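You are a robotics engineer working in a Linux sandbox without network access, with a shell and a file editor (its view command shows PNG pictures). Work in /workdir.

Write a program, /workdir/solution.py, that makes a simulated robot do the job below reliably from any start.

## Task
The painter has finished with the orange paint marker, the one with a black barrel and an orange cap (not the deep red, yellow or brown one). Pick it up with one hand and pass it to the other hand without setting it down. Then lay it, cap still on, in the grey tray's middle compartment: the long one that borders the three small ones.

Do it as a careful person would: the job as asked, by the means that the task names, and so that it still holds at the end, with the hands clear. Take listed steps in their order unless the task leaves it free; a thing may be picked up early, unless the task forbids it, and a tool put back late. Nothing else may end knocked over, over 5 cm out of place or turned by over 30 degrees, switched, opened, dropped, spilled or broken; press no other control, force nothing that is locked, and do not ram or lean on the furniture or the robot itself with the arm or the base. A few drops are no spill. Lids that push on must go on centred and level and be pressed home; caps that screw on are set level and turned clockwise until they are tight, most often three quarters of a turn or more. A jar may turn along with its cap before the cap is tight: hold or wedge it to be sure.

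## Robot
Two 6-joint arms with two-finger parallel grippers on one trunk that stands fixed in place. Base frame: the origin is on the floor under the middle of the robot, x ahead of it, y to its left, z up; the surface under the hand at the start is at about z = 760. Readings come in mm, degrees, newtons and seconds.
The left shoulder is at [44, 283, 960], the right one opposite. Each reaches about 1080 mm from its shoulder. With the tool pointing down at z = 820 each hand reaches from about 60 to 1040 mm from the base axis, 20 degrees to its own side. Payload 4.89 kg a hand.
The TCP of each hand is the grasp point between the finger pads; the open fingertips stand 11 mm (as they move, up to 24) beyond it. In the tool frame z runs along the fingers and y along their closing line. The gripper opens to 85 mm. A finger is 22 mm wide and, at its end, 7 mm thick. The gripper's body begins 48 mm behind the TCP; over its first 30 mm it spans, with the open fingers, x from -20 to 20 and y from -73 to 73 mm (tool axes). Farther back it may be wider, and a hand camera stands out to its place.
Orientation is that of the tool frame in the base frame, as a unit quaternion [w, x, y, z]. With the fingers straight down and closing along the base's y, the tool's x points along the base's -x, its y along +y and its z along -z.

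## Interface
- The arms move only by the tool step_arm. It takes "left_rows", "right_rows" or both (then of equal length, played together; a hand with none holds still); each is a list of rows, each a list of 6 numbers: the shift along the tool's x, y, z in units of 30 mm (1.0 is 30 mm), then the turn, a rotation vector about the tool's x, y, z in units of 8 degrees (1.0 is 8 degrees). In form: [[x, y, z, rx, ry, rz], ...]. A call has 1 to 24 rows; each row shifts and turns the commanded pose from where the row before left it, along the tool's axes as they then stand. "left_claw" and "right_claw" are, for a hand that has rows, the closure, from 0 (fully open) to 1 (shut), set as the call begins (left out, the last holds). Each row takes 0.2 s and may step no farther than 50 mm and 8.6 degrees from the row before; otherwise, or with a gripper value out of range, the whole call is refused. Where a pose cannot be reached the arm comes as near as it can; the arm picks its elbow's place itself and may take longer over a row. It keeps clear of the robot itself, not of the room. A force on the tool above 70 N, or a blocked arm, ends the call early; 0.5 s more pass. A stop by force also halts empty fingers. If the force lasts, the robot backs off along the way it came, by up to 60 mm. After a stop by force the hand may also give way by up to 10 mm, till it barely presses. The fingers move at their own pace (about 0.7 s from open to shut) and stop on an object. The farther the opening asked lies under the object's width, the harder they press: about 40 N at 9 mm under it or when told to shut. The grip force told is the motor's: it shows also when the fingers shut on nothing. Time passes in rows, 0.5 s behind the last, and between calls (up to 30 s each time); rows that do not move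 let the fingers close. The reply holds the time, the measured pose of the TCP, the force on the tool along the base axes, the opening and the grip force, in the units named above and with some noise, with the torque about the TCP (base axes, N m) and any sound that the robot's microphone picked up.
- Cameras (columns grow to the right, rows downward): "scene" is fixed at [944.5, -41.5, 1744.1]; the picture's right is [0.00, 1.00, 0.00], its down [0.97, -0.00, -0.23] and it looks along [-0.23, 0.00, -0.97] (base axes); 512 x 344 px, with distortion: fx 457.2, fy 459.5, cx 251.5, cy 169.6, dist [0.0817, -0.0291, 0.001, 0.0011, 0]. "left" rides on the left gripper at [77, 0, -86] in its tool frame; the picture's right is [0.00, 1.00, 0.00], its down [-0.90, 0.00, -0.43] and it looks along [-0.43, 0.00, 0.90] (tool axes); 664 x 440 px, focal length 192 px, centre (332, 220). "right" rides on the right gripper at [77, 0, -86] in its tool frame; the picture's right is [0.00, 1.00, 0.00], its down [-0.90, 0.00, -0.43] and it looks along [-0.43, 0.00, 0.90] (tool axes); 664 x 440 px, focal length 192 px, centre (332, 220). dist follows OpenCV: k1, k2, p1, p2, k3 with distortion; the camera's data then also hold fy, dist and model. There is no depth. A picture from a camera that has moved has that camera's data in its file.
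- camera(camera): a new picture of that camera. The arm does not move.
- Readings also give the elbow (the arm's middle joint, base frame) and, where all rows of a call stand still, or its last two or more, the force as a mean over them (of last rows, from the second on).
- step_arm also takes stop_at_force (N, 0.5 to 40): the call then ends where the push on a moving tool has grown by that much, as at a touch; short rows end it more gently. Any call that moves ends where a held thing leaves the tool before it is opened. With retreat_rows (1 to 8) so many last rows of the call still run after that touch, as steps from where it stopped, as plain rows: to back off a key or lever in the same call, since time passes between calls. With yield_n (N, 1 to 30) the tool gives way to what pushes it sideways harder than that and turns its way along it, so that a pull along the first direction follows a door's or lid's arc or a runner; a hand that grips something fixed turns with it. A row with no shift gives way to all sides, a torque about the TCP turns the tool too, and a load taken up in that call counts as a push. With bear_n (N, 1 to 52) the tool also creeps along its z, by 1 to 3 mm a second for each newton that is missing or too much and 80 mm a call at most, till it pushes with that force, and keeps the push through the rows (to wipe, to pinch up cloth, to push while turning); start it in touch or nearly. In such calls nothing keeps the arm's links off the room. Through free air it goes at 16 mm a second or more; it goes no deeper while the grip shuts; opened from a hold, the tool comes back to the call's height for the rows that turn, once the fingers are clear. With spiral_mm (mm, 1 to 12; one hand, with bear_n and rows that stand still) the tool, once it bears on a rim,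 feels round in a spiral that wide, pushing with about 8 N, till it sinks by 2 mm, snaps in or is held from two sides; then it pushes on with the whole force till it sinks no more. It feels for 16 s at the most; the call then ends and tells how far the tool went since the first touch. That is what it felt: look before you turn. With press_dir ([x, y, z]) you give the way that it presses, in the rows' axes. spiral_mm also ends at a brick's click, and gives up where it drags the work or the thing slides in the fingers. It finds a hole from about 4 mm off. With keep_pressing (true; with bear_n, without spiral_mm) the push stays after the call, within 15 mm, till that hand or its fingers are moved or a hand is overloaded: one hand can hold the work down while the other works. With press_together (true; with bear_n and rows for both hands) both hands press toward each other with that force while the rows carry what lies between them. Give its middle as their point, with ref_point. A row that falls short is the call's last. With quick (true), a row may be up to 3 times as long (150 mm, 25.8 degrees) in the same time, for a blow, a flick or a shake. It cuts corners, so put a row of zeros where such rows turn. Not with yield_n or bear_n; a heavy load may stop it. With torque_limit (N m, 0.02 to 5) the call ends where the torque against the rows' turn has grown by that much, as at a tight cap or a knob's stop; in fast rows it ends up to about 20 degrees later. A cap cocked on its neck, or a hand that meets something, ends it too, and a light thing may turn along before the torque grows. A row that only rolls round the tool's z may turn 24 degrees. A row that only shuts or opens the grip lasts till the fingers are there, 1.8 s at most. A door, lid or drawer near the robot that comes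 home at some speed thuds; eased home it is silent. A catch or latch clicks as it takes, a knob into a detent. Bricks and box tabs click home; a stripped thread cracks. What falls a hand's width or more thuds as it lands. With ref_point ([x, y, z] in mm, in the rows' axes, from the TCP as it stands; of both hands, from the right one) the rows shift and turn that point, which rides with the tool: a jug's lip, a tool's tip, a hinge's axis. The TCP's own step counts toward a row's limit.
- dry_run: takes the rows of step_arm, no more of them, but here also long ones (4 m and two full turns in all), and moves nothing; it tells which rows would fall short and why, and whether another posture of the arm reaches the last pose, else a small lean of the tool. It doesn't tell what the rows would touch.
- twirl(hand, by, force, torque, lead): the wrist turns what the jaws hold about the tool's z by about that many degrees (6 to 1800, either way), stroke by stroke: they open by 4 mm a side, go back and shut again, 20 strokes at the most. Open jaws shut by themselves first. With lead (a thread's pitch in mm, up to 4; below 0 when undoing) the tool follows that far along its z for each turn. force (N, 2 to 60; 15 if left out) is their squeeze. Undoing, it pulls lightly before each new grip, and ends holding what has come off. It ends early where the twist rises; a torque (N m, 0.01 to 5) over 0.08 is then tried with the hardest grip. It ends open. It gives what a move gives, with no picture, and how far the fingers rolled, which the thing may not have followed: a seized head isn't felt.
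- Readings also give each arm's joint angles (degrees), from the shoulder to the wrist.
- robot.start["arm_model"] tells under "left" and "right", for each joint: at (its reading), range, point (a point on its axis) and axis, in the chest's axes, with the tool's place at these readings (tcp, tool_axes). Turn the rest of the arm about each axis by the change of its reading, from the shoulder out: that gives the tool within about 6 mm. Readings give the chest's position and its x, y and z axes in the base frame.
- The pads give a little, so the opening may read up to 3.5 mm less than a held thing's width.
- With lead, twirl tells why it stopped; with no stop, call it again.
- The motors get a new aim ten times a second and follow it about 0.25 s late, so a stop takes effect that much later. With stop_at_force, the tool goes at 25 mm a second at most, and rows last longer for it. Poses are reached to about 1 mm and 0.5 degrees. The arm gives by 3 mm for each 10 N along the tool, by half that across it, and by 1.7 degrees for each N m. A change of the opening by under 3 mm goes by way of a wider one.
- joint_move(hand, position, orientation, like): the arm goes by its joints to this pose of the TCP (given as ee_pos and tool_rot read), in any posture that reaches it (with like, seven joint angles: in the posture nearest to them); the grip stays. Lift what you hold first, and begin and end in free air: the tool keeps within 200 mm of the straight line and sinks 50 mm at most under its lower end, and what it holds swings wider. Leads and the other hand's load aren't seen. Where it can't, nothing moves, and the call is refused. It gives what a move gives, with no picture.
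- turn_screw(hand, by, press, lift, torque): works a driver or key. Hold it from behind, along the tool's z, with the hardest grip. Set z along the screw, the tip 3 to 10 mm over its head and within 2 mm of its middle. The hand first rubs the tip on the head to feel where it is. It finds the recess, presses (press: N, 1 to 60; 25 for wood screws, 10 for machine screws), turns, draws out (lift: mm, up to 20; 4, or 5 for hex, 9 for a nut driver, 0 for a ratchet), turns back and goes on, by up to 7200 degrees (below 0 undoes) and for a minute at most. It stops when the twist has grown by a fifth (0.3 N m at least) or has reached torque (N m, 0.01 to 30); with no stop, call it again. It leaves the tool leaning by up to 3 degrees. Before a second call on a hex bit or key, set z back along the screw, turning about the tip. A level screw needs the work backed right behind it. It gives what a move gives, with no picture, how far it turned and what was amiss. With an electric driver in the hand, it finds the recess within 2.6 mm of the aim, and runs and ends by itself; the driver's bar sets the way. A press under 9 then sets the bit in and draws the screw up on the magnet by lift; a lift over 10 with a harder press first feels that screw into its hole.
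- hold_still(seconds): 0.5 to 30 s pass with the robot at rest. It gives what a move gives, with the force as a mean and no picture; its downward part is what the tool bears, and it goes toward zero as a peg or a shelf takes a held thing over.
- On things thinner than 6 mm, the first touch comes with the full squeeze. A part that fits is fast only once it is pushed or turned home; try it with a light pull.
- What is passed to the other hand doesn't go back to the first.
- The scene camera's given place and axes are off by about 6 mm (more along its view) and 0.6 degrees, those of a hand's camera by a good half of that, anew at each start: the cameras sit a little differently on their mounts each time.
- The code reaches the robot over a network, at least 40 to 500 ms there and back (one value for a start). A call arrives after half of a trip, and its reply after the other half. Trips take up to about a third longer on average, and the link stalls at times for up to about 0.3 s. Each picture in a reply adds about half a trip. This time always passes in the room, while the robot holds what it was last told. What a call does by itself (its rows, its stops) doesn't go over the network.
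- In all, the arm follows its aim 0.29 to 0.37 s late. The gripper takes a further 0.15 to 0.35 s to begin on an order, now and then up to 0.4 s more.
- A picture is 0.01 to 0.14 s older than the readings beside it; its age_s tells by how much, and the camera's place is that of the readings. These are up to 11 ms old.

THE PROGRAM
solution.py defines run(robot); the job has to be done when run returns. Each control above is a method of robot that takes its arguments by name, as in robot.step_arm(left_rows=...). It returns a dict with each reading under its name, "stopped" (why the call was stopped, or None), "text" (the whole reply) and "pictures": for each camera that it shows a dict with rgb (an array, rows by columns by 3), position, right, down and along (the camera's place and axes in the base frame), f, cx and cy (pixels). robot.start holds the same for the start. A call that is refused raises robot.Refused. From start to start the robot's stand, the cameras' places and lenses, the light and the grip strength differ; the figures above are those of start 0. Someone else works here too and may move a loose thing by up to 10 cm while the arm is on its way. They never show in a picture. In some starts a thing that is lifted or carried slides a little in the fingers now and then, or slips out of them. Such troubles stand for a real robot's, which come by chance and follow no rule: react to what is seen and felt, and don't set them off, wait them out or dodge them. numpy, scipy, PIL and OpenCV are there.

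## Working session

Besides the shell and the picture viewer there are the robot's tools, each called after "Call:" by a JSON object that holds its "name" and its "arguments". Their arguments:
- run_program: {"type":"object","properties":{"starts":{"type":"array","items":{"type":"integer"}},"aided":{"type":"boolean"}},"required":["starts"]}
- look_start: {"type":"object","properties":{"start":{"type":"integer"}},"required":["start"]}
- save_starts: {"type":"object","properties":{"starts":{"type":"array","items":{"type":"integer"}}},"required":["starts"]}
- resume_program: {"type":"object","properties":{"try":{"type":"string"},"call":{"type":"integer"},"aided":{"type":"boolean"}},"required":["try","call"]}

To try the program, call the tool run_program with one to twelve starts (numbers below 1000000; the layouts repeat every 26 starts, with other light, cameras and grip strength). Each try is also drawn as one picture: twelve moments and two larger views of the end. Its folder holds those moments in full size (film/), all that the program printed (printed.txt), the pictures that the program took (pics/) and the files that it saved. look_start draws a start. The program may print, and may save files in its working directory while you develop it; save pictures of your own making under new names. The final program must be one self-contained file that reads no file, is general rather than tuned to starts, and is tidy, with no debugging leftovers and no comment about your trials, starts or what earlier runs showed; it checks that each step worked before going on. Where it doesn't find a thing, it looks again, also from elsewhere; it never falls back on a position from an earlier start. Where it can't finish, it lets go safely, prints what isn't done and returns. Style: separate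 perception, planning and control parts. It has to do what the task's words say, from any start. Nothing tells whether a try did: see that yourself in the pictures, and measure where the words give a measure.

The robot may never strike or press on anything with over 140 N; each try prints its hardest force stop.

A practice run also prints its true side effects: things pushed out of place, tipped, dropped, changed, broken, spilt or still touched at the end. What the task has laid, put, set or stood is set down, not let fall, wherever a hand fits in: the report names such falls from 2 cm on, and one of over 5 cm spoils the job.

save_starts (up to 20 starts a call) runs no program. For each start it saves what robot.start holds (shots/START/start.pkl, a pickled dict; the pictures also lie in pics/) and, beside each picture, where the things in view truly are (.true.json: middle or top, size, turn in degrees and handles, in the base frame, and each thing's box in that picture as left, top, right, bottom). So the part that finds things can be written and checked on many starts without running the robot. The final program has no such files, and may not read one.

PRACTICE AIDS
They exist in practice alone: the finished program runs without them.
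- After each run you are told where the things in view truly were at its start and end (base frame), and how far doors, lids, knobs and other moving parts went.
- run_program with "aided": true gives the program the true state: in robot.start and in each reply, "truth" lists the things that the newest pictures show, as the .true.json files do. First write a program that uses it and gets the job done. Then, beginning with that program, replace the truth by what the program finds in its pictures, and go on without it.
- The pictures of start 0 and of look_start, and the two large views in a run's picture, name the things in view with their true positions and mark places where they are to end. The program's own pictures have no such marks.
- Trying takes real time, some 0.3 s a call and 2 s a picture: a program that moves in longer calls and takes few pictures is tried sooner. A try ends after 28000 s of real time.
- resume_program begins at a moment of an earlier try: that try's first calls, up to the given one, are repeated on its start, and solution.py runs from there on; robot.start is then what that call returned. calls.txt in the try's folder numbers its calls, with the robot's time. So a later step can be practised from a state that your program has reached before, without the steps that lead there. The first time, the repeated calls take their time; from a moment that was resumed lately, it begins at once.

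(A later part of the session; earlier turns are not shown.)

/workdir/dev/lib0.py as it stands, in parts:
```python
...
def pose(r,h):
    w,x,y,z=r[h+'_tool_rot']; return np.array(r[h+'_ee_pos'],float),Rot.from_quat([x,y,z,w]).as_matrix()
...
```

```bash
cd /workdir; mkdir -p src; cat > src/a_head.py <<'E'
"""Pick up the orange paint marker, pass it to the other hand and lay it in the tray.

Lengths are in mm and angles in degrees, in the robot's base frame unless said otherwise.
The file has four parts: perception, planning, control, and the job that strings them together.
"""
from dataclasses import dataclass, replace

import cv2
import numpy as np
from scipy.optimize import least_squares
from scipy.spatial.transform import Rotation

TABLE_Z = 760.0
UP = np.array([0.0, 0.0, 1.0])

# The marker. Stations are distances from its tail, towards the cap.
BARREL_RADIUS = 6.4
CAP_RADIUS = 7.2
RING_STATION = 16.5
CAP_START, CAP_MIDDLE, MARKER_LENGTH = 90.0, 110.0, 130.0
LYING_Z = TABLE_Z + 7.0

# The tray, in its own frame: x along the long compartments, y away from the three small ones.
TRAY_HALF_LENGTH, TRAY_HALF_WIDTH = 120.0, 95.0
TRAY_RIM_WIDTH = 6.5
TRAY_FLOOR_Z, TRAY_TOP_Z = TABLE_Z + 4.0, TABLE_Z + 35.0
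LONG_DIVIDERS_Y = (-9.5, 42.0)
CROSS_DIVIDERS_X = (-38.0, 38.0)
COMPARTMENT_HALF_LENGTH = 106.0

# The gripper, while it is nearly shut.
FINGER_REACH = 24.0
FINGER_WIDTH, FINGER_THICKNESS = 22.0, 7.0
FULL_OPENING = 85.0


def direction(heading):
    """The level unit vector that is turned by `heading` from the base's x axis."""
    return np.array([np.cos(np.radians(heading)), np.sin(np.radians(heading)), 0.0])


def heading_of(vector):
    return float(np.degrees(np.arctan2(vector[1], vector[0])))


def nearest_turn(angle, reference):
    """`angle`, give or take whole turns, as near to `reference` as it can be."""
    return reference + (angle - reference + 180.0) % 360.0 - 180.0


def unit(vector):
    return vector / np.linalg.norm(vector)


def at_height(point, z):
    return np.array([point[0], point[1], z], float)


@dataclass(frozen=True)
class Pose:
    """A pose of the tool.

    With all angles zero the fingers point down and the hand's camera is on the robot's side.
    `heading` turns the hand about the vertical, `roll` about its heading, and `lean` tips the
    fingers ahead, about their closing line.
    """
    point: np.ndarray
    heading: float = 0.0
    lean: float = 0.0
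    roll: float = 0.0

    @property
    def axes(self):
        angles = [self.heading, self.roll, 180.0 - self.lean]
        return Rotation.from_euler("ZXY", angles, degrees=True).as_matrix()

    def shifted(self, offset):
        return replace(self, point=self.point + offset)

    def with_spot_at(self, spot, place):
        """The same orientation, moved so that `spot` (tool frame) comes to lie at `place`."""
        return replace(self, point=place - self.axes @ np.asarray(spot, float))


@dataclass(frozen=True)
class Marker:
    tail: np.ndarray
    axis: np.ndarray

    def at(self, station):
        return self.tail + np.multiply.outer(station, self.axis)

    @property
    def ends(self):
        return self.at(np.array([0.0, MARKER_LENGTH]))

    def distance_to(self, other):
        return float(np.linalg.norm(self.ends - other.ends, axis=1).max())

    def into_tool(self, pose):
        return Marker((self.tail - pose.point) @ pose.axes, self.axis @ pose.axes)

    def out_of_tool(self, pose):
        return Marker(pose.point + pose.axes @ self.tail, pose.axes @ self.axis)


@dataclass(frozen=True)
class Tray:
    centre: np.ndarray
    heading: float

    def local(self, points):
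        """The x and y of `points` in the tray's frame."""
        axes = np.array([direction(self.heading), direction(self.heading + 90.0)])
        return (points - self.centre) @ axes.T

    @property
    def compartment(self):
        """The middle of the floor of the long compartment next to the small ones."""
        aside = np.mean(LONG_DIVIDERS_Y) * direction(self.heading + 90.0)
        return at_height(self.centre + aside, TRAY_FLOOR_Z)


E
cat > src/b_perception.py <<'E'
# ----------------------------------------------------------------------------------------------
# Perception
# ----------------------------------------------------------------------------------------------

class View:
    """A picture with the geometry of its camera.

    `mount` corrects the camera's stated place: a shift and a turn, both in its own axes.
    """

    def __init__(self, picture, on_hand, mount=np.zeros(6)):
        self.picture, self.on_hand = picture, on_hand
        self.rgb = np.asarray(picture["rgb"])
        stated = np.array([picture["right"], picture["down"], picture["along"]], float).T
        self.origin = np.array(picture["position"], float) + stated @ mount[:3]
        self.axes = stated @ Rotation.from_rotvec(mount[3:], degrees=True).as_matrix()
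        self.focal = np.array([picture["f"], picture.get("fy", picture["f"])], float)
        self.centre = np.array([picture["cx"], picture["cy"]], float)
        self.dist = np.array(picture.get("dist", np.zeros(5)), float)

    def _distortion(self, flat):
        k1, k2, p1, p2, k3 = self.dist
        x, y = np.clip(flat[..., 0], -1, 1), np.clip(flat[..., 1], -1, 1)
        r2 = x * x + y * y
        radial = r2 * (k1 + r2 * (k2 + r2 * k3))
        return np.stack([x * radial + 2 * p1 * x * y + p2 * (r2 + 2 * x * x),
                         y * radial + 2 * p2 * x * y + p1 * (r2 + 2 * y * y)], -1)

    def project(self, points):
        local = (points - self.origin) @ self.axes
        flat = local[..., :2] / np.maximum(local[..., 2:], 1e-3)
        if self.dist.any():
            flat = flat + self._distortion(flat)
        return flat * self.focal + self.centre

    def on_level(self, pixels, z):
        """Where the rays through `pixels` meet the level `z`."""
        flat = seen = (pixels - self.centre) / self.focal
        for _ in range(4 if self.dist.any() else 0):
            flat = seen - self._distortion(flat)
        rays = np.concatenate([flat, np.ones_like(flat[..., :1])], -1) @ self.axes.T
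        return self.origin + rays * (z - self.origin[2]) / np.minimum(rays[..., 2:], -1e-3)

    def is_open(self, pixels):
        """Which pixels lie in the picture and can't be covered by the camera's own gripper."""
        height, width = self.rgb.shape[:2]
        inside = np.all((pixels >= 1) & (pixels <= [width - 2, height - 2]), -1)
        if self.on_hand:
            flat = (pixels - self.centre) / self.focal
            inside &= flat[..., 1] < 0.04 + 0.6 * np.maximum(np.abs(flat[..., 0]) - 0.47, 0.0)
        return inside

    def sample(self, image, points):
        """The values of `image` at a 2D array of points; NaN where they aren't in open view."""
        pixels = self.project(points)
        values = cv2.remap(image.astype(np.float32), np.clip(pixels, -9, 9999).astype(np.float32),
                           None, cv2.INTER_LINEAR)
        values[~self.is_open(pixels)] = np.nan
        return values

    @property
    def log_brightness(self):
        return np.log(cv2.cvtColor(self.rgb, cv2.COLOR_RGB2GRAY) + 10.0)


def level_grid(centre, half_size, step):
    """A square, level grid of points around `centre`: x grows with the row, y with the column."""
    ticks = np.arange(-int(half_size / step), int(half_size / step) + 1) * step
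    x, y = np.meshgrid(ticks, ticks, indexing="ij")
    return centre + np.stack([x, y, np.zeros_like(x)], -1)


# --- How a hand's camera sits on its mount

def table_texture(view, grid):
    """The table as seen from straight above, at even contrast, and where that can be trusted."""
    top = view.sample(view.log_brightness, grid)
    steep = np.linalg.norm((grid - view.origin)[..., :2], axis=-1) < 1.5 * (view.origin[2] - TABLE_Z)
    trusted = cv2.erode((np.isfinite(top) & steep).astype(np.uint8), np.ones((29, 29)))
    top = np.nan_to_num(top, nan=4.0)
    detail = cv2.GaussianBlur(top, (0, 0), 1.5) - cv2.GaussianBlur(top, (0, 0), 7)
    detail /= np.sqrt(cv2.GaussianBlur(detail * detail, (0, 0), 9) + 4e-4)
    return np.clip(128 + 50 * detail, 0, 255).astype(np.uint8), trusted


def match_table_spots(first, second, grid):
    """The pixels at which two views show the same spots of the table."""
    (top_a, trusted_a), (top_b, trusted_b) = table_texture(first, grid), table_texture(second, grid)
    spots = cv2.goodFeaturesToTrack(top_a, 150, 0.05, 12, mask=trusted_a & trusted_b, blockSize=9)
    if spots is None:
        return np.zeros((0, 2)), np.zeros((0, 2))
    window = dict(winSize=(25, 25), maxLevel=1)
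    there, found, _ = cv2.calcOpticalFlowPyrLK(top_a, top_b, spots, None, **window)
    back, refound, _ = cv2.calcOpticalFlowPyrLK(top_b, top_a, there, None, **window)
    good = (found & refound).ravel().astype(bool) & (np.linalg.norm(back - spots, axis=-1).ravel() < 0.4)

    def points(cells):
        return grid[0, 0] + np.pad(cells[good, 0, ::-1], ((0, 0), (0, 1)))

    return first.project(points(spots)), second.project(points(there))


def estimate_mount(pictures, table_spot):
    """The mount correction that makes pictures from several poses agree; None if none does."""
    grid = level_grid(table_spot, 260, 1.0)
    views = [View(picture, True) for picture in pictures]
    matches = [(i, j, *match_table_spots(views[i], views[j], grid))
               for i in range(len(views)) for j in range(i)]

    def mismatch(mount):
        moved = [View(picture, True, mount) for picture in pictures]
        return np.concatenate([moved[j].project(moved[i].on_level(a, TABLE_Z)) - b
                               for i, j, a, b in matches])

    def residuals(mount):
        return np.r_[mismatch(mount).ravel(), mount[:3] / 6.0, mount[3:] / 0.6]

    mount = np.zeros(6)
    for loss in ("soft_l1", "cauchy"):
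        mount = least_squares(residuals, mount, loss=loss, f_scale=0.5).x
    agreeing = np.linalg.norm(mismatch(mount), axis=1) < 1.0
    return mount if agreeing.sum() >= max(40, 0.5 * len(agreeing)) else None


# --- The marker: an orange cap, a black barrel and an orange ring near the tail

OUTLINE_NORMALS = np.array([direction(angle)[:2] for angle in range(0, 360, 15)]).T


@dataclass(frozen=True)
class Patch:
    """A connected patch of pixels that have the cap's hue."""
    centre: np.ndarray
    extent: np.ndarray
    area: int
    colour: np.ndarray

    @property
    def hue(self):
        return hue_of(self.colour)

    @property
    def saturation(self):
        return 1.0 - self.colour[2] / self.colour[0]


@dataclass(frozen=True)
class Sighting:
    view: View
    cap: Patch
    ring: Patch = None


def hue_of(rgb):
    """0 for pure red, 1 for pure yellow."""
    return (rgb[..., 1] - rgb[..., 2]) / np.maximum(rgb[..., 0] - rgb[..., 2], 1.0)


def without_colour_cast(rgb):
    """The picture with its dark parts, the table and the grippers, made neutral."""
    rgb = rgb.astype(np.float32)
    brightest = rgb.max(-1)
    dark = np.median(rgb[(brightest > 15) & (brightest <= max(np.median(brightest), 90))], axis=0)
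    return rgb * np.clip(dark[0] / np.maximum(dark, 1.0), 0.9, 1.4).astype(np.float32)


def orange_patches(view):
    rgb = without_colour_cast(view.rgb)
    chroma = rgb[..., 0] - rgb[..., 2]
    hue = hue_of(cv2.GaussianBlur(rgb, (0, 0), 0.7))
    mask = (chroma > 20) & (chroma > 0.3 * rgb[..., 0]) & (hue > 0.08) & (hue < 0.36)
    count, labels, boxes, _ = cv2.connectedComponentsWithStats(mask.astype(np.uint8))
    patches = []
    for label in np.flatnonzero(boxes[:count, cv2.CC_STAT_AREA] >= 3):
        if label == 0:
            continue
        left, top, width, height, _ = boxes[label]
        box = np.s_[top:top + height, left:left + width]
        strength = np.where(labels[box] == label, chroma[box], 0)
        peak = np.percentile(strength[strength > 0], 80)
        body = (strength > 0.45 * peak).astype(np.uint8)
        trimmed = cv2.morphologyEx(np.pad(body, 1), cv2.MORPH_OPEN, np.ones((3, 3)))[1:-1, 1:-1]
        rows, columns = np.nonzero(trimmed if trimmed.sum() > max(30, 0.7 * body.sum()) else body)
        pixels = np.c_[columns + left, rows + top]
        patches.append(Patch(centre=np.average(pixels, axis=0, weights=strength[rows, columns]),
                             extent=(pixels @ OUTLINE_NORMALS).max(0) + 0.4, area=len(pixels),
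                             colour=np.median(rgb[box][strength >= 0.85 * peak], axis=0)))
    return patches


def cap_outline(marker, view):
    """Pixels round both ends of the cap."""
    side = unit(np.cross(marker.axis, view.origin - marker.tail))
    circle = OUTLINE_NORMALS.T @ np.array([side, np.cross(marker.axis, side)])
    return view.project(np.r_[marker.at(CAP_START) + CAP_RADIUS * circle,
                              marker.at(MARKER_LENGTH) + 0.9 * CAP_RADIUS * circle])


def surface_pixel(marker, view, station):
    """The pixel at the middle of what `view` shows of the barrel at `station`."""
    towards = view.origin - marker.at(station)
    outwards = unit(towards - (towards @ marker.axis) * marker.axis)
    return view.project(marker.at(station) + 0.75 * BARREL_RADIUS * outwards)


def cap_misfit(marker, sighting):
    return sighting.cap.extent - (cap_outline(marker, sighting.view) @ OUTLINE_NORMALS).max(0)


def fit_marker(sightings, guess, constraints):
    """The marker that best explains the sightings and keeps `constraints(marker)` small."""
    def build(change):
        axis = unit(guess.axis + change[3:] / 100.0)
        return Marker(guess.at(CAP_MIDDLE) + change[:3] - CAP_MIDDLE * axis, axis)

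    def residuals(change):
        marker = build(change)
        parts = [constraints(marker), change / 200.0]
        for sighting in sightings:
            parts.append(0.5 * cap_misfit(marker, sighting))
            if sighting.ring is not None:
                miss = sighting.ring.centre - surface_pixel(marker, sighting.view, RING_STATION)
                parts.append(np.tile(0.7 * miss, 4))
        return np.concatenate(parts)

    return build(least_squares(residuals, np.zeros(6), loss="soft_l1", max_nfev=40).x)


def lies_on_table(marker):
    return np.array([(marker.at(MARKER_LENGTH / 2)[2] - LYING_Z) / 3.0, marker.axis[2] / 0.015])


def outline_error(marker, sighting):
    """How badly the cap's outline is met, as a share of the cap's width in the picture."""
    view = sighting.view
    width = 2 * CAP_RADIUS * view.focal[0] / ((marker.at(CAP_MIDDLE) - view.origin) @ view.axes[:, 2])
    return float(np.mean(np.abs(cap_misfit(marker, sighting))) / (abs(width) + 3.0))


def has_dark_barrel(marker, sighting):
    stations = np.linspace(RING_STATION + 8, CAP_START - 8, 12)
    pixels = np.array([surface_pixel(marker, sighting.view, station) for station in stations])
    brightness = sighting.view.rgb.max(-1).astype(np.float32)
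    values = cv2.remap(brightness, pixels[None].astype(np.float32), None, cv2.INTER_LINEAR)
    return np.percentile(values, 30) < 0.4 * sighting.cap.colour[0]


def is_cap_coloured(patch):
    """Vivid orange: neither the red cap's hue nor the brown cap's dullness."""
    return 0.11 < patch.hue < 0.3 and patch.saturation > 0.62 and patch.colour[0] > 160


def find_lying_marker(view):
    """The marker as it lies in `view`, with its sighting; None if cap and ring aren't both seen."""
    patches = orange_patches(view)
    best, best_cost = None, np.inf
    for cap in (patch for patch in patches if patch.area >= 25 and is_cap_coloured(patch)):
        cap_point = view.on_level(cap.centre, LYING_Z)
        for ring in (patch for patch in patches if patch.area < 0.5 * cap.area):
            span = cap_point - view.on_level(ring.centre, LYING_Z)
            if not 0.7 < np.linalg.norm(span) / (CAP_MIDDLE - RING_STATION) < 1.6:
                continue
            sighting = Sighting(view, cap, ring)
            guess = Marker(cap_point - CAP_MIDDLE * unit(span), unit(span))
            marker = fit_marker([sighting], guess, lies_on_table)
            error = outline_error(marker, sighting)
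            ring_miss = np.linalg.norm(ring.centre - surface_pixel(marker, view, RING_STATION))
            lift = marker.at(MARKER_LENGTH / 2)[2] - LYING_Z
            cost = error + 0.03 * ring_miss + 0.001 * abs(lift)
            if cost < min(best_cost, 0.2) and -15 < lift < 50 and has_dark_barrel(marker, sighting):
                best, best_cost = (marker, sighting), cost
    return best


def sight_expected_marker(view, expected, slack):
    """The cap, and the ring if it shows, within `slack` mm of where they should be; or None."""
    patches = [patch for patch in orange_patches(view) if 0.1 < patch.hue < 0.32]
    outline = cap_outline(expected, view)
    area = cv2.contourArea(cv2.convexHull(outline.astype(np.float32)))

    def nearest(candidates, station, reach):
        pixel = surface_pixel(expected, view, station)
        limit = reach * view.focal[0] / np.linalg.norm(expected.at(station) - view.origin)
        close = [patch for patch in candidates if np.linalg.norm(patch.centre - pixel) < limit]
        return min(close, key=lambda patch: np.linalg.norm(patch.centre - pixel), default=None)

    cap = nearest([patch for patch in patches
                   if 0.25 * area < patch.area < 3 * area and patch.saturation > 0.55], CAP_MIDDLE, slack)
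    if cap is None:
        return None
    return Sighting(view, cap, nearest([p for p in patches if p.area < 0.3 * area], RING_STATION, 6.0))


# --- The tray: a light rim and four dividers, matched as a line drawing

def tray_lines():
    """Each line as (axis it runs along, offset across it, start, end, outward side or 0)."""
    end_rim, side_rim = TRAY_HALF_LENGTH - TRAY_RIM_WIDTH / 2, TRAY_HALF_WIDTH - TRAY_RIM_WIDTH / 2
    lines = [(0, side * side_rim, -100, 100, side) for side in (-1, 1)]
    lines += [(1, side * end_rim, -75, 75, side) for side in (-1, 1)]
    lines += [(0, y, -100, 100, 0) for y in LONG_DIVIDERS_Y]
    return lines + [(1, x, -75, LONG_DIVIDERS_Y[0] - 3, 0) for x in CROSS_DIVIDERS_X]


def tray_scores(top, step):
    """For each cell of a top view: how well a tray fits that is centred there, along the rows."""
    total, seen, length = np.zeros_like(top), np.zeros_like(top), 0.0
    for axis, offset, start, end, outward in tray_lines():
        def slid(image, distance, along):
            return np.roll(image, -int(round(distance / step)), axis=along)

        def brighter_than(distance, scale):
            return np.tanh(np.maximum(top - slid(top, distance, 1 - axis), 0) / scale)

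        if outward:
            response = np.sqrt(brighter_than(6 * outward, 0.8) * brighter_than(-6 * outward, 0.25))
        else:
            response = np.minimum(brighter_than(5, 0.2), brighter_than(-5, 0.2))
        cells = int((end - start) / step) | 1
        kernel = (1, cells) if axis == 0 else (cells, 1)
        for store, values in ((total, np.nan_to_num(response)), (seen, np.isfinite(response))):
            summed = cv2.boxFilter(values.astype(np.float32), -1, kernel, normalize=False)
            store += slid(slid(summed, offset, 1 - axis), (start + end) / 2, axis)
        length += cells
    return total / np.maximum(seen, 0.45 * length)


def match_tray(view, centre, reach, headings, step):
    """The best fitting tray within `reach` of `centre`, and its score from 0 to 1."""
    centre = at_height(centre, TRAY_TOP_Z - 1.5)
    top = view.sample(view.log_brightness, level_grid(centre, reach + 165, step))
    middle, span = len(top) // 2, int(reach / step)
    best_score, best = -1.0, None
    for heading in headings:
        turn = cv2.getRotationMatrix2D((middle, middle), -heading, 1.0)
        scores = tray_scores(cv2.warpAffine(top, turn, top.shape, borderValue=np.nan), step)
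        window = scores[middle - span:middle + span + 1, middle - span:middle + span + 1]
        row, column = np.unravel_index(np.argmax(window), window.shape)
        if window[row, column] > best_score:
            shift = (row - span) * direction(heading) + (column - span) * direction(heading + 90)
            best_score, best = float(window[row, column]), Tray(centre + step * shift, float(heading))
    return best, best_score


def refine_tray(view, tray):
    """The tray close to where it is believed to be, and its score."""
    turns = np.arange(-4, 4.1, 1.0)
    tray, _ = match_tray(view, tray.centre, 20, np.r_[turns, turns + 180] + tray.heading, 1.5)
    return match_tray(view, tray.centre, 4, tray.heading + np.arange(-1, 1.1, 0.25), 0.5)


def find_tray(view, centre, reach):
    """The tray anywhere within `reach` of `centre`, and its score."""
    tray, _ = match_tray(view, centre, reach, np.arange(-90, 90, 4), 3.0)
    return refine_tray(view, tray)


E
cat > dev/t_start.py <<'E'
import sys,time,pickle,json,numpy as np
exec(open('src/a_head.py').read()+open('src/b_perception.py').read())
np.set_printoptions(suppress=True,linewidth=200,precision=1)
for s in range(40):
    d=pickle.load(open(f'shots/{s}/start.pkl','rb'))
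    t=[x for x in json.load(open(f'shots/{s}/pics/000_scene.true.json'))['things'] if x['name']=='tray'][0]['top']
    off=np.array([t[0]-960,t[1]+94,0]); o=[];t0=time.time()
    for c in ('scene','left','right'):
        v=View(d['pictures'][c],c!='scene')
        if sys.argv[1]=='m':
            f=find_lying_marker(v)
            o.append('%-38s'%('-' if f is None else '%s %.0f e%.2f'%(f[0].at(61.5)-off-[898,156,767],heading_of(f[0].axis)-57,outline_error(*f))))
        else:
            tr,sc=find_tray(v,np.array([750,0,0]),420)
            o.append('%-38s'%('%.2f %s %.1f'%(sc,(tr.compartment-t)[:2],tr.heading)))
    print(s,*o,round(time.time()-t0,1))
E
python3 dev/t_start.py m; python3 dev/t_start.py t
```

```text
0 [-5.2  3.3  0.3] 0 e0.05               [-7.9  0.2  0.2] 1 e0.03               [53.4 94.  -1. ] -180 e0.10            0.6
1 [-4.   7.  -0.5] 1 e0.06               [-4.3  1.4 -1.7] 1 e0.07               [47.8 74.5 -1.5] -181 e0.09            0.8
2 [ 7.3 13.3  0.1] 1 e0.03               [43.4 79.7 -3.5] -177 e0.07            -                                      0.8
3 [-13.8  -8.6   0.2] 1 e0.04            -                                      [9.7 3.8 0.5] 2 e0.10                  0.8
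4 [ 2.5 -0.2  0.2] 1 e0.04               [ 0.5 -1.4  0.7] 1 e0.06               [ -3.4 -10.2  -0.1] 1 e0.15            0.6
5 [-10.5  -5.5  -0. ] 0 e0.04            [59.5 73.5 -6. ] -179 e0.09            [63.1 85.9 -1.3] -180 e0.08            0.9
6 [  2.7 -10.    0.1] 1 e0.05            [0.6 7.  0.3] 1 e0.06                  [49.8 68.8 -1.3] -180 e0.07            0.7
7 [ 3.5 -2.  -0. ] 0 e0.03               [54.5 79.8 -7.9] -181 e0.08            [55.5 81.5 -1.2] -181 e0.08            0.3
8 [ 0.7 -7.  -0.3] 1 e0.05               [ 60.   75.2 -13. ] -179 e0.07         -                                      0.8
9 [-1.2  2.  -0.1] 1 e0.05               [59.8 80.8 -6.7] -179 e0.06            [48.2 77.7 -1.4] -179 e0.08            0.8
10 [ 0.6 -7.5 -0.3] 1 e0.04               [52.3 75.8 -1.7] -179 e0.08            [53.7 81.  -1.5] -180 e0.09            0.6
11 [-5.2 -2.7 -0.2] -0 e0.05              [-2.  -4.6  0.3] -1 e0.04              [46.5 72.5 -1.7] -179 e0.08            1.1
12 [-5.4 -5.6  0.3] 2 e0.04               [ 0.6 -3.1  0.6] 1 e0.04               [41.4 79.5 -1.3] -179 e0.08            1.0
13 [-1.4 -1.3 -0.3] 1 e0.04               [58.4 76.  -5.8] -180 e0.08            -                                      0.4
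14 [-6.1 -1.  -0.1] 1 e0.05               [ 5.7 -3.9  0.5] 0 e0.07               [52.  80.  -1.6] -179 e0.10            0.7
15 [-3.4  6.6  0. ] 2 e0.04               [46.4 78.4 -3.1] -179 e0.08            [47.5 97.4 -1.1] -176 e0.09            0.8
16 [-4.8  6.5 -0.3] -0 e0.05              [ 1.   0.3 -0.5] -0 e0.04              [57.7 78.7 -1.6] -181 e0.12            1.0
17 [-1.4  0.2 -0.1] 1 e0.05               [63.8 74.1 -6.8] -180 e0.08            [68.6 89.  -1.4] -181 e0.10            0.7
18 [  1.5 -14.3  -0.1] 0 e0.05            [1.3 2.8 0.7] 0 e0.05                  [1.1 7.8 0.1] 1 e0.13                  0.9
19 [ 8.8 10.3 -0.1] 2 e0.05               [ 0.2  0.2 -0.1] 0 e0.04               [54.5 86.4 -1.2] -179 e0.07            1.1
20 [ 3.7 -0.9 -0.4] 1 e0.04               [-3.2 -2.2  0.4] -0 e0.04              [64.3 91.6 -1.2] -180 e0.09            0.8
21 [-3.9 -0.   0.2] 1 e0.05               [ 0.7  1.7 -0.1] -0 e0.04              [57.8 89.4 -1.5] -179 e0.07            1.1
22 [-5.1 -0.7  0.1] 1 e0.03               [-1.6  4.5  0.1] 1 e0.03               [49.9 78.7 -1.8] -180 e0.09            0.6
23 [ -3.9 -14.2  -0.4] 1 e0.05            [56.3 73.9 -7.5] -179 e0.07            [53.  78.6 -1.3] -180 e0.08            0.9
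24 [ 1.7 13.  -0.2] 1 e0.06               [-1.6 -3.5  0.1] -0 e0.04              [39.4 73.6 -1.9] -175 e0.09            0.6
25 [-8.7 -9.9 -0.3] 1 e0.06               [ 3.4 -3.5 -0. ] 2 e0.04               -                                      0.3
26 [-5.9 -6.4 -0.2] 2 e0.05               [59.  78.  -3.1] -178 e0.06            -                                      0.4
27 [-5.  -8.3 -0.4] 1 e0.05               [ 2.6 -0.5 -0.1] 1 e0.08               -                                      0.7
28 [ 0.2 -5.7  0. ] 0 e0.04               -                                      [4.6 1.3 0.3] 1 e0.12                  0.7
29 [ 6.4 -1.5  0.3] 1 e0.04               [-3.5 -2.7  0.9] 0 e0.03               [51.1 75.4 -1. ] -180 e0.10            0.5
30 [-3.2 -0.2 -0.2] 1 e0.04               [ 5.1 -4.9  0.9] 1 e0.03               [ -5.  -22.1  -0.7] 0 e0.15            0.7
31 [4.6 7.1 0.2] 0 e0.05                  [2.5 1.1 0.2] 1 e0.03                  -                                      0.8
32 [-0.6 -9.6 -0.1] 1 e0.05               [-0.3 -1.3  0.8] 0 e0.04               [ 2.1 -6.9 -0.1] 1 e0.13               0.8
33 [ 1.2 -3.3 -0.1] 0 e0.05               [ 3.3 -4.7  0.6] 0 e0.05               -                                      0.9
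34 [7.6 5.5 0.1] 0 e0.05                  [ 1.8  4.6 -0.5] 1 e0.08               -                                      0.5
35 [-13.1  -7.4  -0. ] 0 e0.05            [-2.5 -0.9 -0.1] 1 e0.03               [7.3 0.1 0.3] 2 e0.12                  0.5
36 [-1.7 -1.6 -0.1] 2 e0.05               -                                      [51.9 85.1 -1.2] -179 e0.09            0.6
37 [-11.8  -1.1   0. ] 1 e0.05            [ 4.8 -4.1  0.6] 2 e0.05               [44.6 73.6 -1. ] -178 e0.11            0.5
38 [ -8.5 -14.4  -0. ] 1 e0.04            [64.  76.9 -9.8] -179 e0.07            [65.  88.6 -1.2] -180 e0.07            0.6
39 [ 4.2  4.2 -0. ] 1 e0.03               [-1.4  5.   0.3] 0 e0.03               [52.5 68.5 -1.4] -179 e0.09            0.4
0 0.66 [-7.   0.6] -0.5                  0.18 [-428.2  -44.5] -90.0             0.29 [-274.8  -83.2] 90.8              8.6
1 0.72 [-5.2 10.6] 0.0                   0.74 [-8.7  9.1] 0.0                   0.28 [-231.3  -75.1] 180.5             9.8
2 0.61 [ 8.9 13.6] 0.0                   0.69 [-8.9 10.9] 0.0                   0.31 [-243.8  -55. ] -90.0             8.2
3 0.52 [-15.  -11.7] 0.0                 0.61 [ 1.2 -6.2] -1.2                  0.29 [-265.7  -70.8] 91.0              8.6
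4 0.54 [ 2.3 -2. ] 0.2                   0.25 [-456.1  -66.1] 90.5              0.33 [-275.8  -46.5] 90.0              10.2
5 0.60 [-12.9  -5.2] 0.0                 0.30 [-87.7   2.8] -90.5               0.22 [-234.3  -68.6] -90.5             10.7
6 0.64 [  1.3 -12.2] -0.8                0.17 [-451.3    1.9] 90.2              0.17 [-416.7  -83.7] -90.8             10.7
7 0.74 [ 0.3 -0.9] -0.2                  0.24 [-462.3  -39.8] 89.2              0.29 [-273.3  -58.3] 89.2              12.6
8 0.48 [ 1.8 -3.8] 0.0                   0.66 [-7.9  7.6] -1.0                  0.31 [-276.8  -48. ] 90.0              11.0
9 0.72 [-0.1  2.7] 0.5                   0.25 [-92.3   3.4] -88.5               0.24 [-239.8 -108.6] -90.2             11.3
10 0.75 [-1.5 -7.1] 0.0                   0.29 [-94.7   1.4] -90.2               0.31 [-273.2  -59.2] 90.8              11.1
11 0.60 [-5.4 -0.2] 0.2                   0.56 [ -1.4 -11.1] -0.8                0.23 [-235.7 -109.3] -91.0             11.0
12 0.75 [-4.6 -7.2] 0.2                   0.21 [-421.8  -45. ] -90.0             0.18 [-425.2  -74. ] -90.0             11.9
13 0.73 [-1.5 -0.6] 0.0                   0.23 [-461.1  -43.8] 89.0              0.30 [-274.2  -50.5] 90.0              11.7
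14 0.56 [-5.9  0.3] -0.5                  0.33 [-87.2   3.7] -91.0               0.23 [-234.2 -110.2] -90.8             12.2
15 0.64 [-0.4  6.4] 0.0                   0.56 [-6.8  7.6] -0.5                  0.28 [-417.2  -89.3] -89.2             12.2
16 0.61 [-8.5  7.1] -1.0                  0.72 [-1.8  7.4] 0.0                   0.33 [-272.2  -42.4] 89.5              12.8
17 0.68 [-3.6  1.2] 0.0                   0.26 [-424.8  -52. ] -90.0             0.31 [-236.3  -64.7] -90.8             12.4
18 0.57 [ -0.9 -14.1] -0.5                0.17 [-271.2   -3. ] 90.0              0.22 [ 38.4 268.5] 233.8               11.5
19 0.45 [ 9.7 10.8] 0.2                   0.73 [-0.   4.3] 0.2                   0.21 [-461.1  -76.4] 179.0             17.3
20 0.74 [4.  1.2] 0.0                     0.22 [-457.7  -53.6] 90.2              0.29 [-234.8  -60.5] -90.0             16.6
21 0.59 [-5.7 -2.9] 0.0                   0.17 [-386.2 -276. ] 90.0              0.20 [-234.2  -37. ] -90.0             13.0
22 0.78 [-2.1 -2.3] 0.5                   0.31 [-92.2  18.3] -90.8               0.26 [-168.8 -282. ] -90.0             14.8
23 0.43 [ -6.5 -12. ] 0.0                 0.35 [-14.2 -69.5] -90.0               0.19 [ -6.3 267.5] -27.2               11.3
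24 0.60 [ 2.5 14.1] 0.0                   0.16 [-374.8  -40. ] -90.0             0.30 [-270.8  -45.8] 89.2              10.1
25 0.69 [-10.7  -8.4] 0.0                 0.31 [-87.2   5.1] -89.8               0.19 [-166.4  434.3] 67.0              9.5
26 0.67 [-5.6 -4.2] 0.5                   0.48 [ 4.3 -6.8] -0.8                  0.29 [-244.8  -41.5] -90.0             10.2
27 0.60 [-7.7 -6. ] -0.2                  0.36 [ -9.3 -66.8] -89.2               0.31 [-268.2  -41.5] 90.0              11.8
28 0.62 [-2.9 -7.3] -0.5                  0.69 [-1.5  7.1] -0.2                  0.27 [-166.2 -302.2] 2.2               10.2
29 0.70 [ 5.3 -3.8] 0.2                   0.22 [-645.2  411.6] 89.5              0.20 [-230.8  -80. ] -90.0             11.3
30 0.70 [-2.5 -0.3] 0.0                   0.31 [-87.2  -2.4] -89.8               0.31 [-17.7 171.3] 59.2                11.1
31 0.54 [1.6 3.9] -0.8                    0.27 [-235.9   -0.7] 0.8               0.28 [-271.2 -110.3] 91.0              10.4
32 0.51 [-2.3 -8.1] 0.0                   0.65 [-0.4 -3.3] -0.8                  0.35 [-7.8  2.4] -90.5                 7.6
33 0.69 [-1.4 -4.3] -0.2                  0.45 [ 0.2 -6.9] -0.8                  0.24 [-450.8  -89. ] 90.0              9.9
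34 0.72 [6.1 4.6] 0.0                     0.17 [-231.8    7.5] -90.0             0.29 [-245.8  -39.5] -90.0             9.6
35 0.64 [-15.8  -8.4] -0.2                0.28 [-94.2  12.8] -90.5               0.28 [-224.2  -78.6] 180.5             9.3
36 0.70 [-0.1 -1.5] 0.5                   0.63 [-10.5   4.2] -0.2                0.31 [-242.8  -45. ] -90.0             9.9
37 0.82 [-14.1  -1.7] 0.0                 0.19 [-227.3  -62.3] 179.8             0.29 [-413.3  -90.9] -89.5             9.4
38 0.71 [ -8.7 -14. ] 0.2                 0.55 [ 1.8 -0.6] -0.2                  0.30 [-236.2  -58.5] -90.0             10.4
39 0.68 [5.9 4.7] 0.5                     0.21 [-246.2    8.5] -90.0             0.24 [-588.2   26.5] -90.0             11.2
```

```bash
cd /workdir; ls -la . src dev runs; cat src/a_head.py
```

```text
.:
total 36
drwxr-xr-x  8 agent agent 4096 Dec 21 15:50 .
drwxr-xr-x 22 root  root  4096 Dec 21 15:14 ..
drwxr-xr-x  2 agent agent 4096 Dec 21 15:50 dev
drwxr-xr-x  2 agent agent 4096 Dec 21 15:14 pics
drwxr-xr-x  7 agent agent 4096 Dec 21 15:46 runs
drwxr-xr-x 42 agent agent 4096 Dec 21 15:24 shots
-rw-r--r--  1 agent agent 2903 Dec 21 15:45 solution.py
drwxr-xr-x  2 agent agent 4096 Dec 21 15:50 src
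drwxr-xr-x  3 agent agent 4096 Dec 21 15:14 start0

dev:
total 14916
drwxr-xr-x 2 agent agent    4096 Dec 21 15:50 .
drwxr-xr-x 8 agent agent    4096 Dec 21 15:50 ..
-rw-r--r-- 1 agent agent 1839579 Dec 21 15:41 a.png
-rw-r--r-- 1 agent agent 2645846 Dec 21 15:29 b.png
-rw-r--r-- 1 agent agent    3963 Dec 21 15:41 cal.py
-rw-r--r-- 1 agent agent    1067 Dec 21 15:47 clear.py
-rw-r--r-- 1 agent agent    1390 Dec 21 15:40 col.py
-rw-r--r-- 1 agent agent    1055 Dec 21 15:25 lamp.py
-rw-r--r-- 1 agent agent    2244 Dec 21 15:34 lib0.py
-rw-r--r-- 1 agent agent 3490125 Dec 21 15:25 m0.png
-rw-r--r-- 1 agent agent 3637943 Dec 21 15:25 m18.png
-rw-r--r-- 1 agent agent     881 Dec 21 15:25 m2.py
-rw-r--r-- 1 agent agent 3599041 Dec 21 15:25 m9.png
-rw-r--r-- 1 agent agent    1397 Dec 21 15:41 meas.py
-rw-r--r-- 1 agent agent     936 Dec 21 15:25 mont.py
-rw-r--r-- 1 agent agent     581 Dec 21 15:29 show.py
-rw-r--r-- 1 agent agent     908 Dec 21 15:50 t_start.py

runs:
total 28
drwxr-xr-x 7 agent agent 4096 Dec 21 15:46 .
drwxr-xr-x 8 agent agent 4096 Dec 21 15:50 ..
drwxr-xr-x 4 agent agent 4096 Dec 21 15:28 003_start0
drwxr-xr-x 4 agent agent 4096 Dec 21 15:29 004_start0
drwxr-xr-x 4 agent agent 4096 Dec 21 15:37 005_start0
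drwxr-xr-x 4 agent agent 4096 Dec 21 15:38 006_start0
drwxr-xr-x 4 agent agent 4096 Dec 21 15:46 007_start0

src:
total 32
drwxr-xr-x 2 agent agent  4096 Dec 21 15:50 .
drwxr-xr-x 8 agent agent  4096 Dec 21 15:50 ..
-rw-r--r-- 1 agent agent  3794 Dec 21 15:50 a_head.py
-rw-r--r-- 1 agent agent 16688 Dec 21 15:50 b_perception.py
"""Pick up the orange paint marker, pass it to the other hand and lay it in the tray.

Lengths are in mm and angles in degrees, in the robot's base frame unless said otherwise.
The file has four parts: perception, planning, control, and the job that strings them together.
"""
from dataclasses import dataclass, replace

import cv2
import numpy as np
from scipy.optimize import least_squares
from scipy.spatial.transform import Rotation

TABLE_Z = 760.0
UP = np.array([0.0, 0.0, 1.0])

# The marker. Stations are distances from its tail, towards the cap.
BARREL_RADIUS = 6.4
CAP_RADIUS = 7.2
RING_STATION = 16.5
CAP_START, CAP_MIDDLE, MARKER_LENGTH = 90.0, 110.0, 130.0
LYING_Z = TABLE_Z + 7.0

# The tray, in its own frame: x along the long compartments, y away from the three small ones.
TRAY_HALF_LENGTH, TRAY_HALF_WIDTH = 120.0, 95.0
TRAY_RIM_WIDTH = 6.5
TRAY_FLOOR_Z, TRAY_TOP_Z = TABLE_Z + 4.0, TABLE_Z + 35.0
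LONG_DIVIDERS_Y = (-9.5, 42.0)
CROSS_DIVIDERS_X = (-38.0, 38.0)
COMPARTMENT_HALF_LENGTH = 106.0

# The gripper, while it is nearly shut.
FINGER_REACH = 24.0
FINGER_WIDTH, FINGER_THICKNESS = 22.0, 7.0
FULL_OPENING = 85.0


def direction(heading):
    """The level unit vector that is turned by `heading` from the base's x axis."""
    return np.array([np.cos(np.radians(heading)), np.sin(np.radians(heading)), 0.0])


def heading_of(vector):
    return float(np.degrees(np.arctan2(vector[1], vector[0])))


def nearest_turn(angle, reference):
    """`angle`, give or take whole turns, as near to `reference` as it can be."""
    return reference + (angle - reference + 180.0) % 360.0 - 180.0


def unit(vector):
    return vector / np.linalg.norm(vector)


def at_height(point, z):
    return np.array([point[0], point[1], z], float)


@dataclass(frozen=True)
class Pose:
    """A pose of the tool.

    With all angles zero the fingers point down and the hand's camera is on the robot's side.
    `heading` turns the hand about the vertical, `roll` about its heading, and `lean` tips the
    fingers ahead, about their closing line.
    """
    point: np.ndarray
    heading: float = 0.0
    lean: float = 0.0
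    roll: float = 0.0

    @property
    def axes(self):
        angles = [self.heading, self.roll, 180.0 - self.lean]
        return Rotation.from_euler("ZXY", angles, degrees=True).as_matrix()

    def shifted(self, offset):
        return replace(self, point=self.point + offset)

    def with_spot_at(self, spot, place):
        """The same orientation, moved so that `spot` (tool frame) comes to lie at `place`."""
        return replace(self, point=place - self.axes @ np.asarray(spot, float))


@dataclass(frozen=True)
class Marker:
    tail: np.ndarray
    axis: np.ndarray

    def at(self, station):
        return self.tail + np.multiply.outer(station, self.axis)

    @property
    def ends(self):
        return self.at(np.array([0.0, MARKER_LENGTH]))

    def distance_to(self, other):
        return float(np.linalg.norm(self.ends - other.ends, axis=1).max())

    def into_tool(self, pose):
        return Marker((self.tail - pose.point) @ pose.axes, self.axis @ pose.axes)

    def out_of_tool(self, pose):
        return Marker(pose.point + pose.axes @ self.tail, pose.axes @ self.axis)


@dataclass(frozen=True)
class Tray:
    centre: np.ndarray
    heading: float

    def local(self, points):
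        """The x and y of `points` in the tray's frame."""
        axes = np.array([direction(self.heading), direction(self.heading + 90.0)])
        return (points - self.centre) @ axes.T

    @property
    def compartment(self):
        """The middle of the floor of the long compartment next to the small ones."""
        aside = np.mean(LONG_DIVIDERS_Y) * direction(self.heading + 90.0)
        return at_height(self.centre + aside, TRAY_FLOOR_Z)
```

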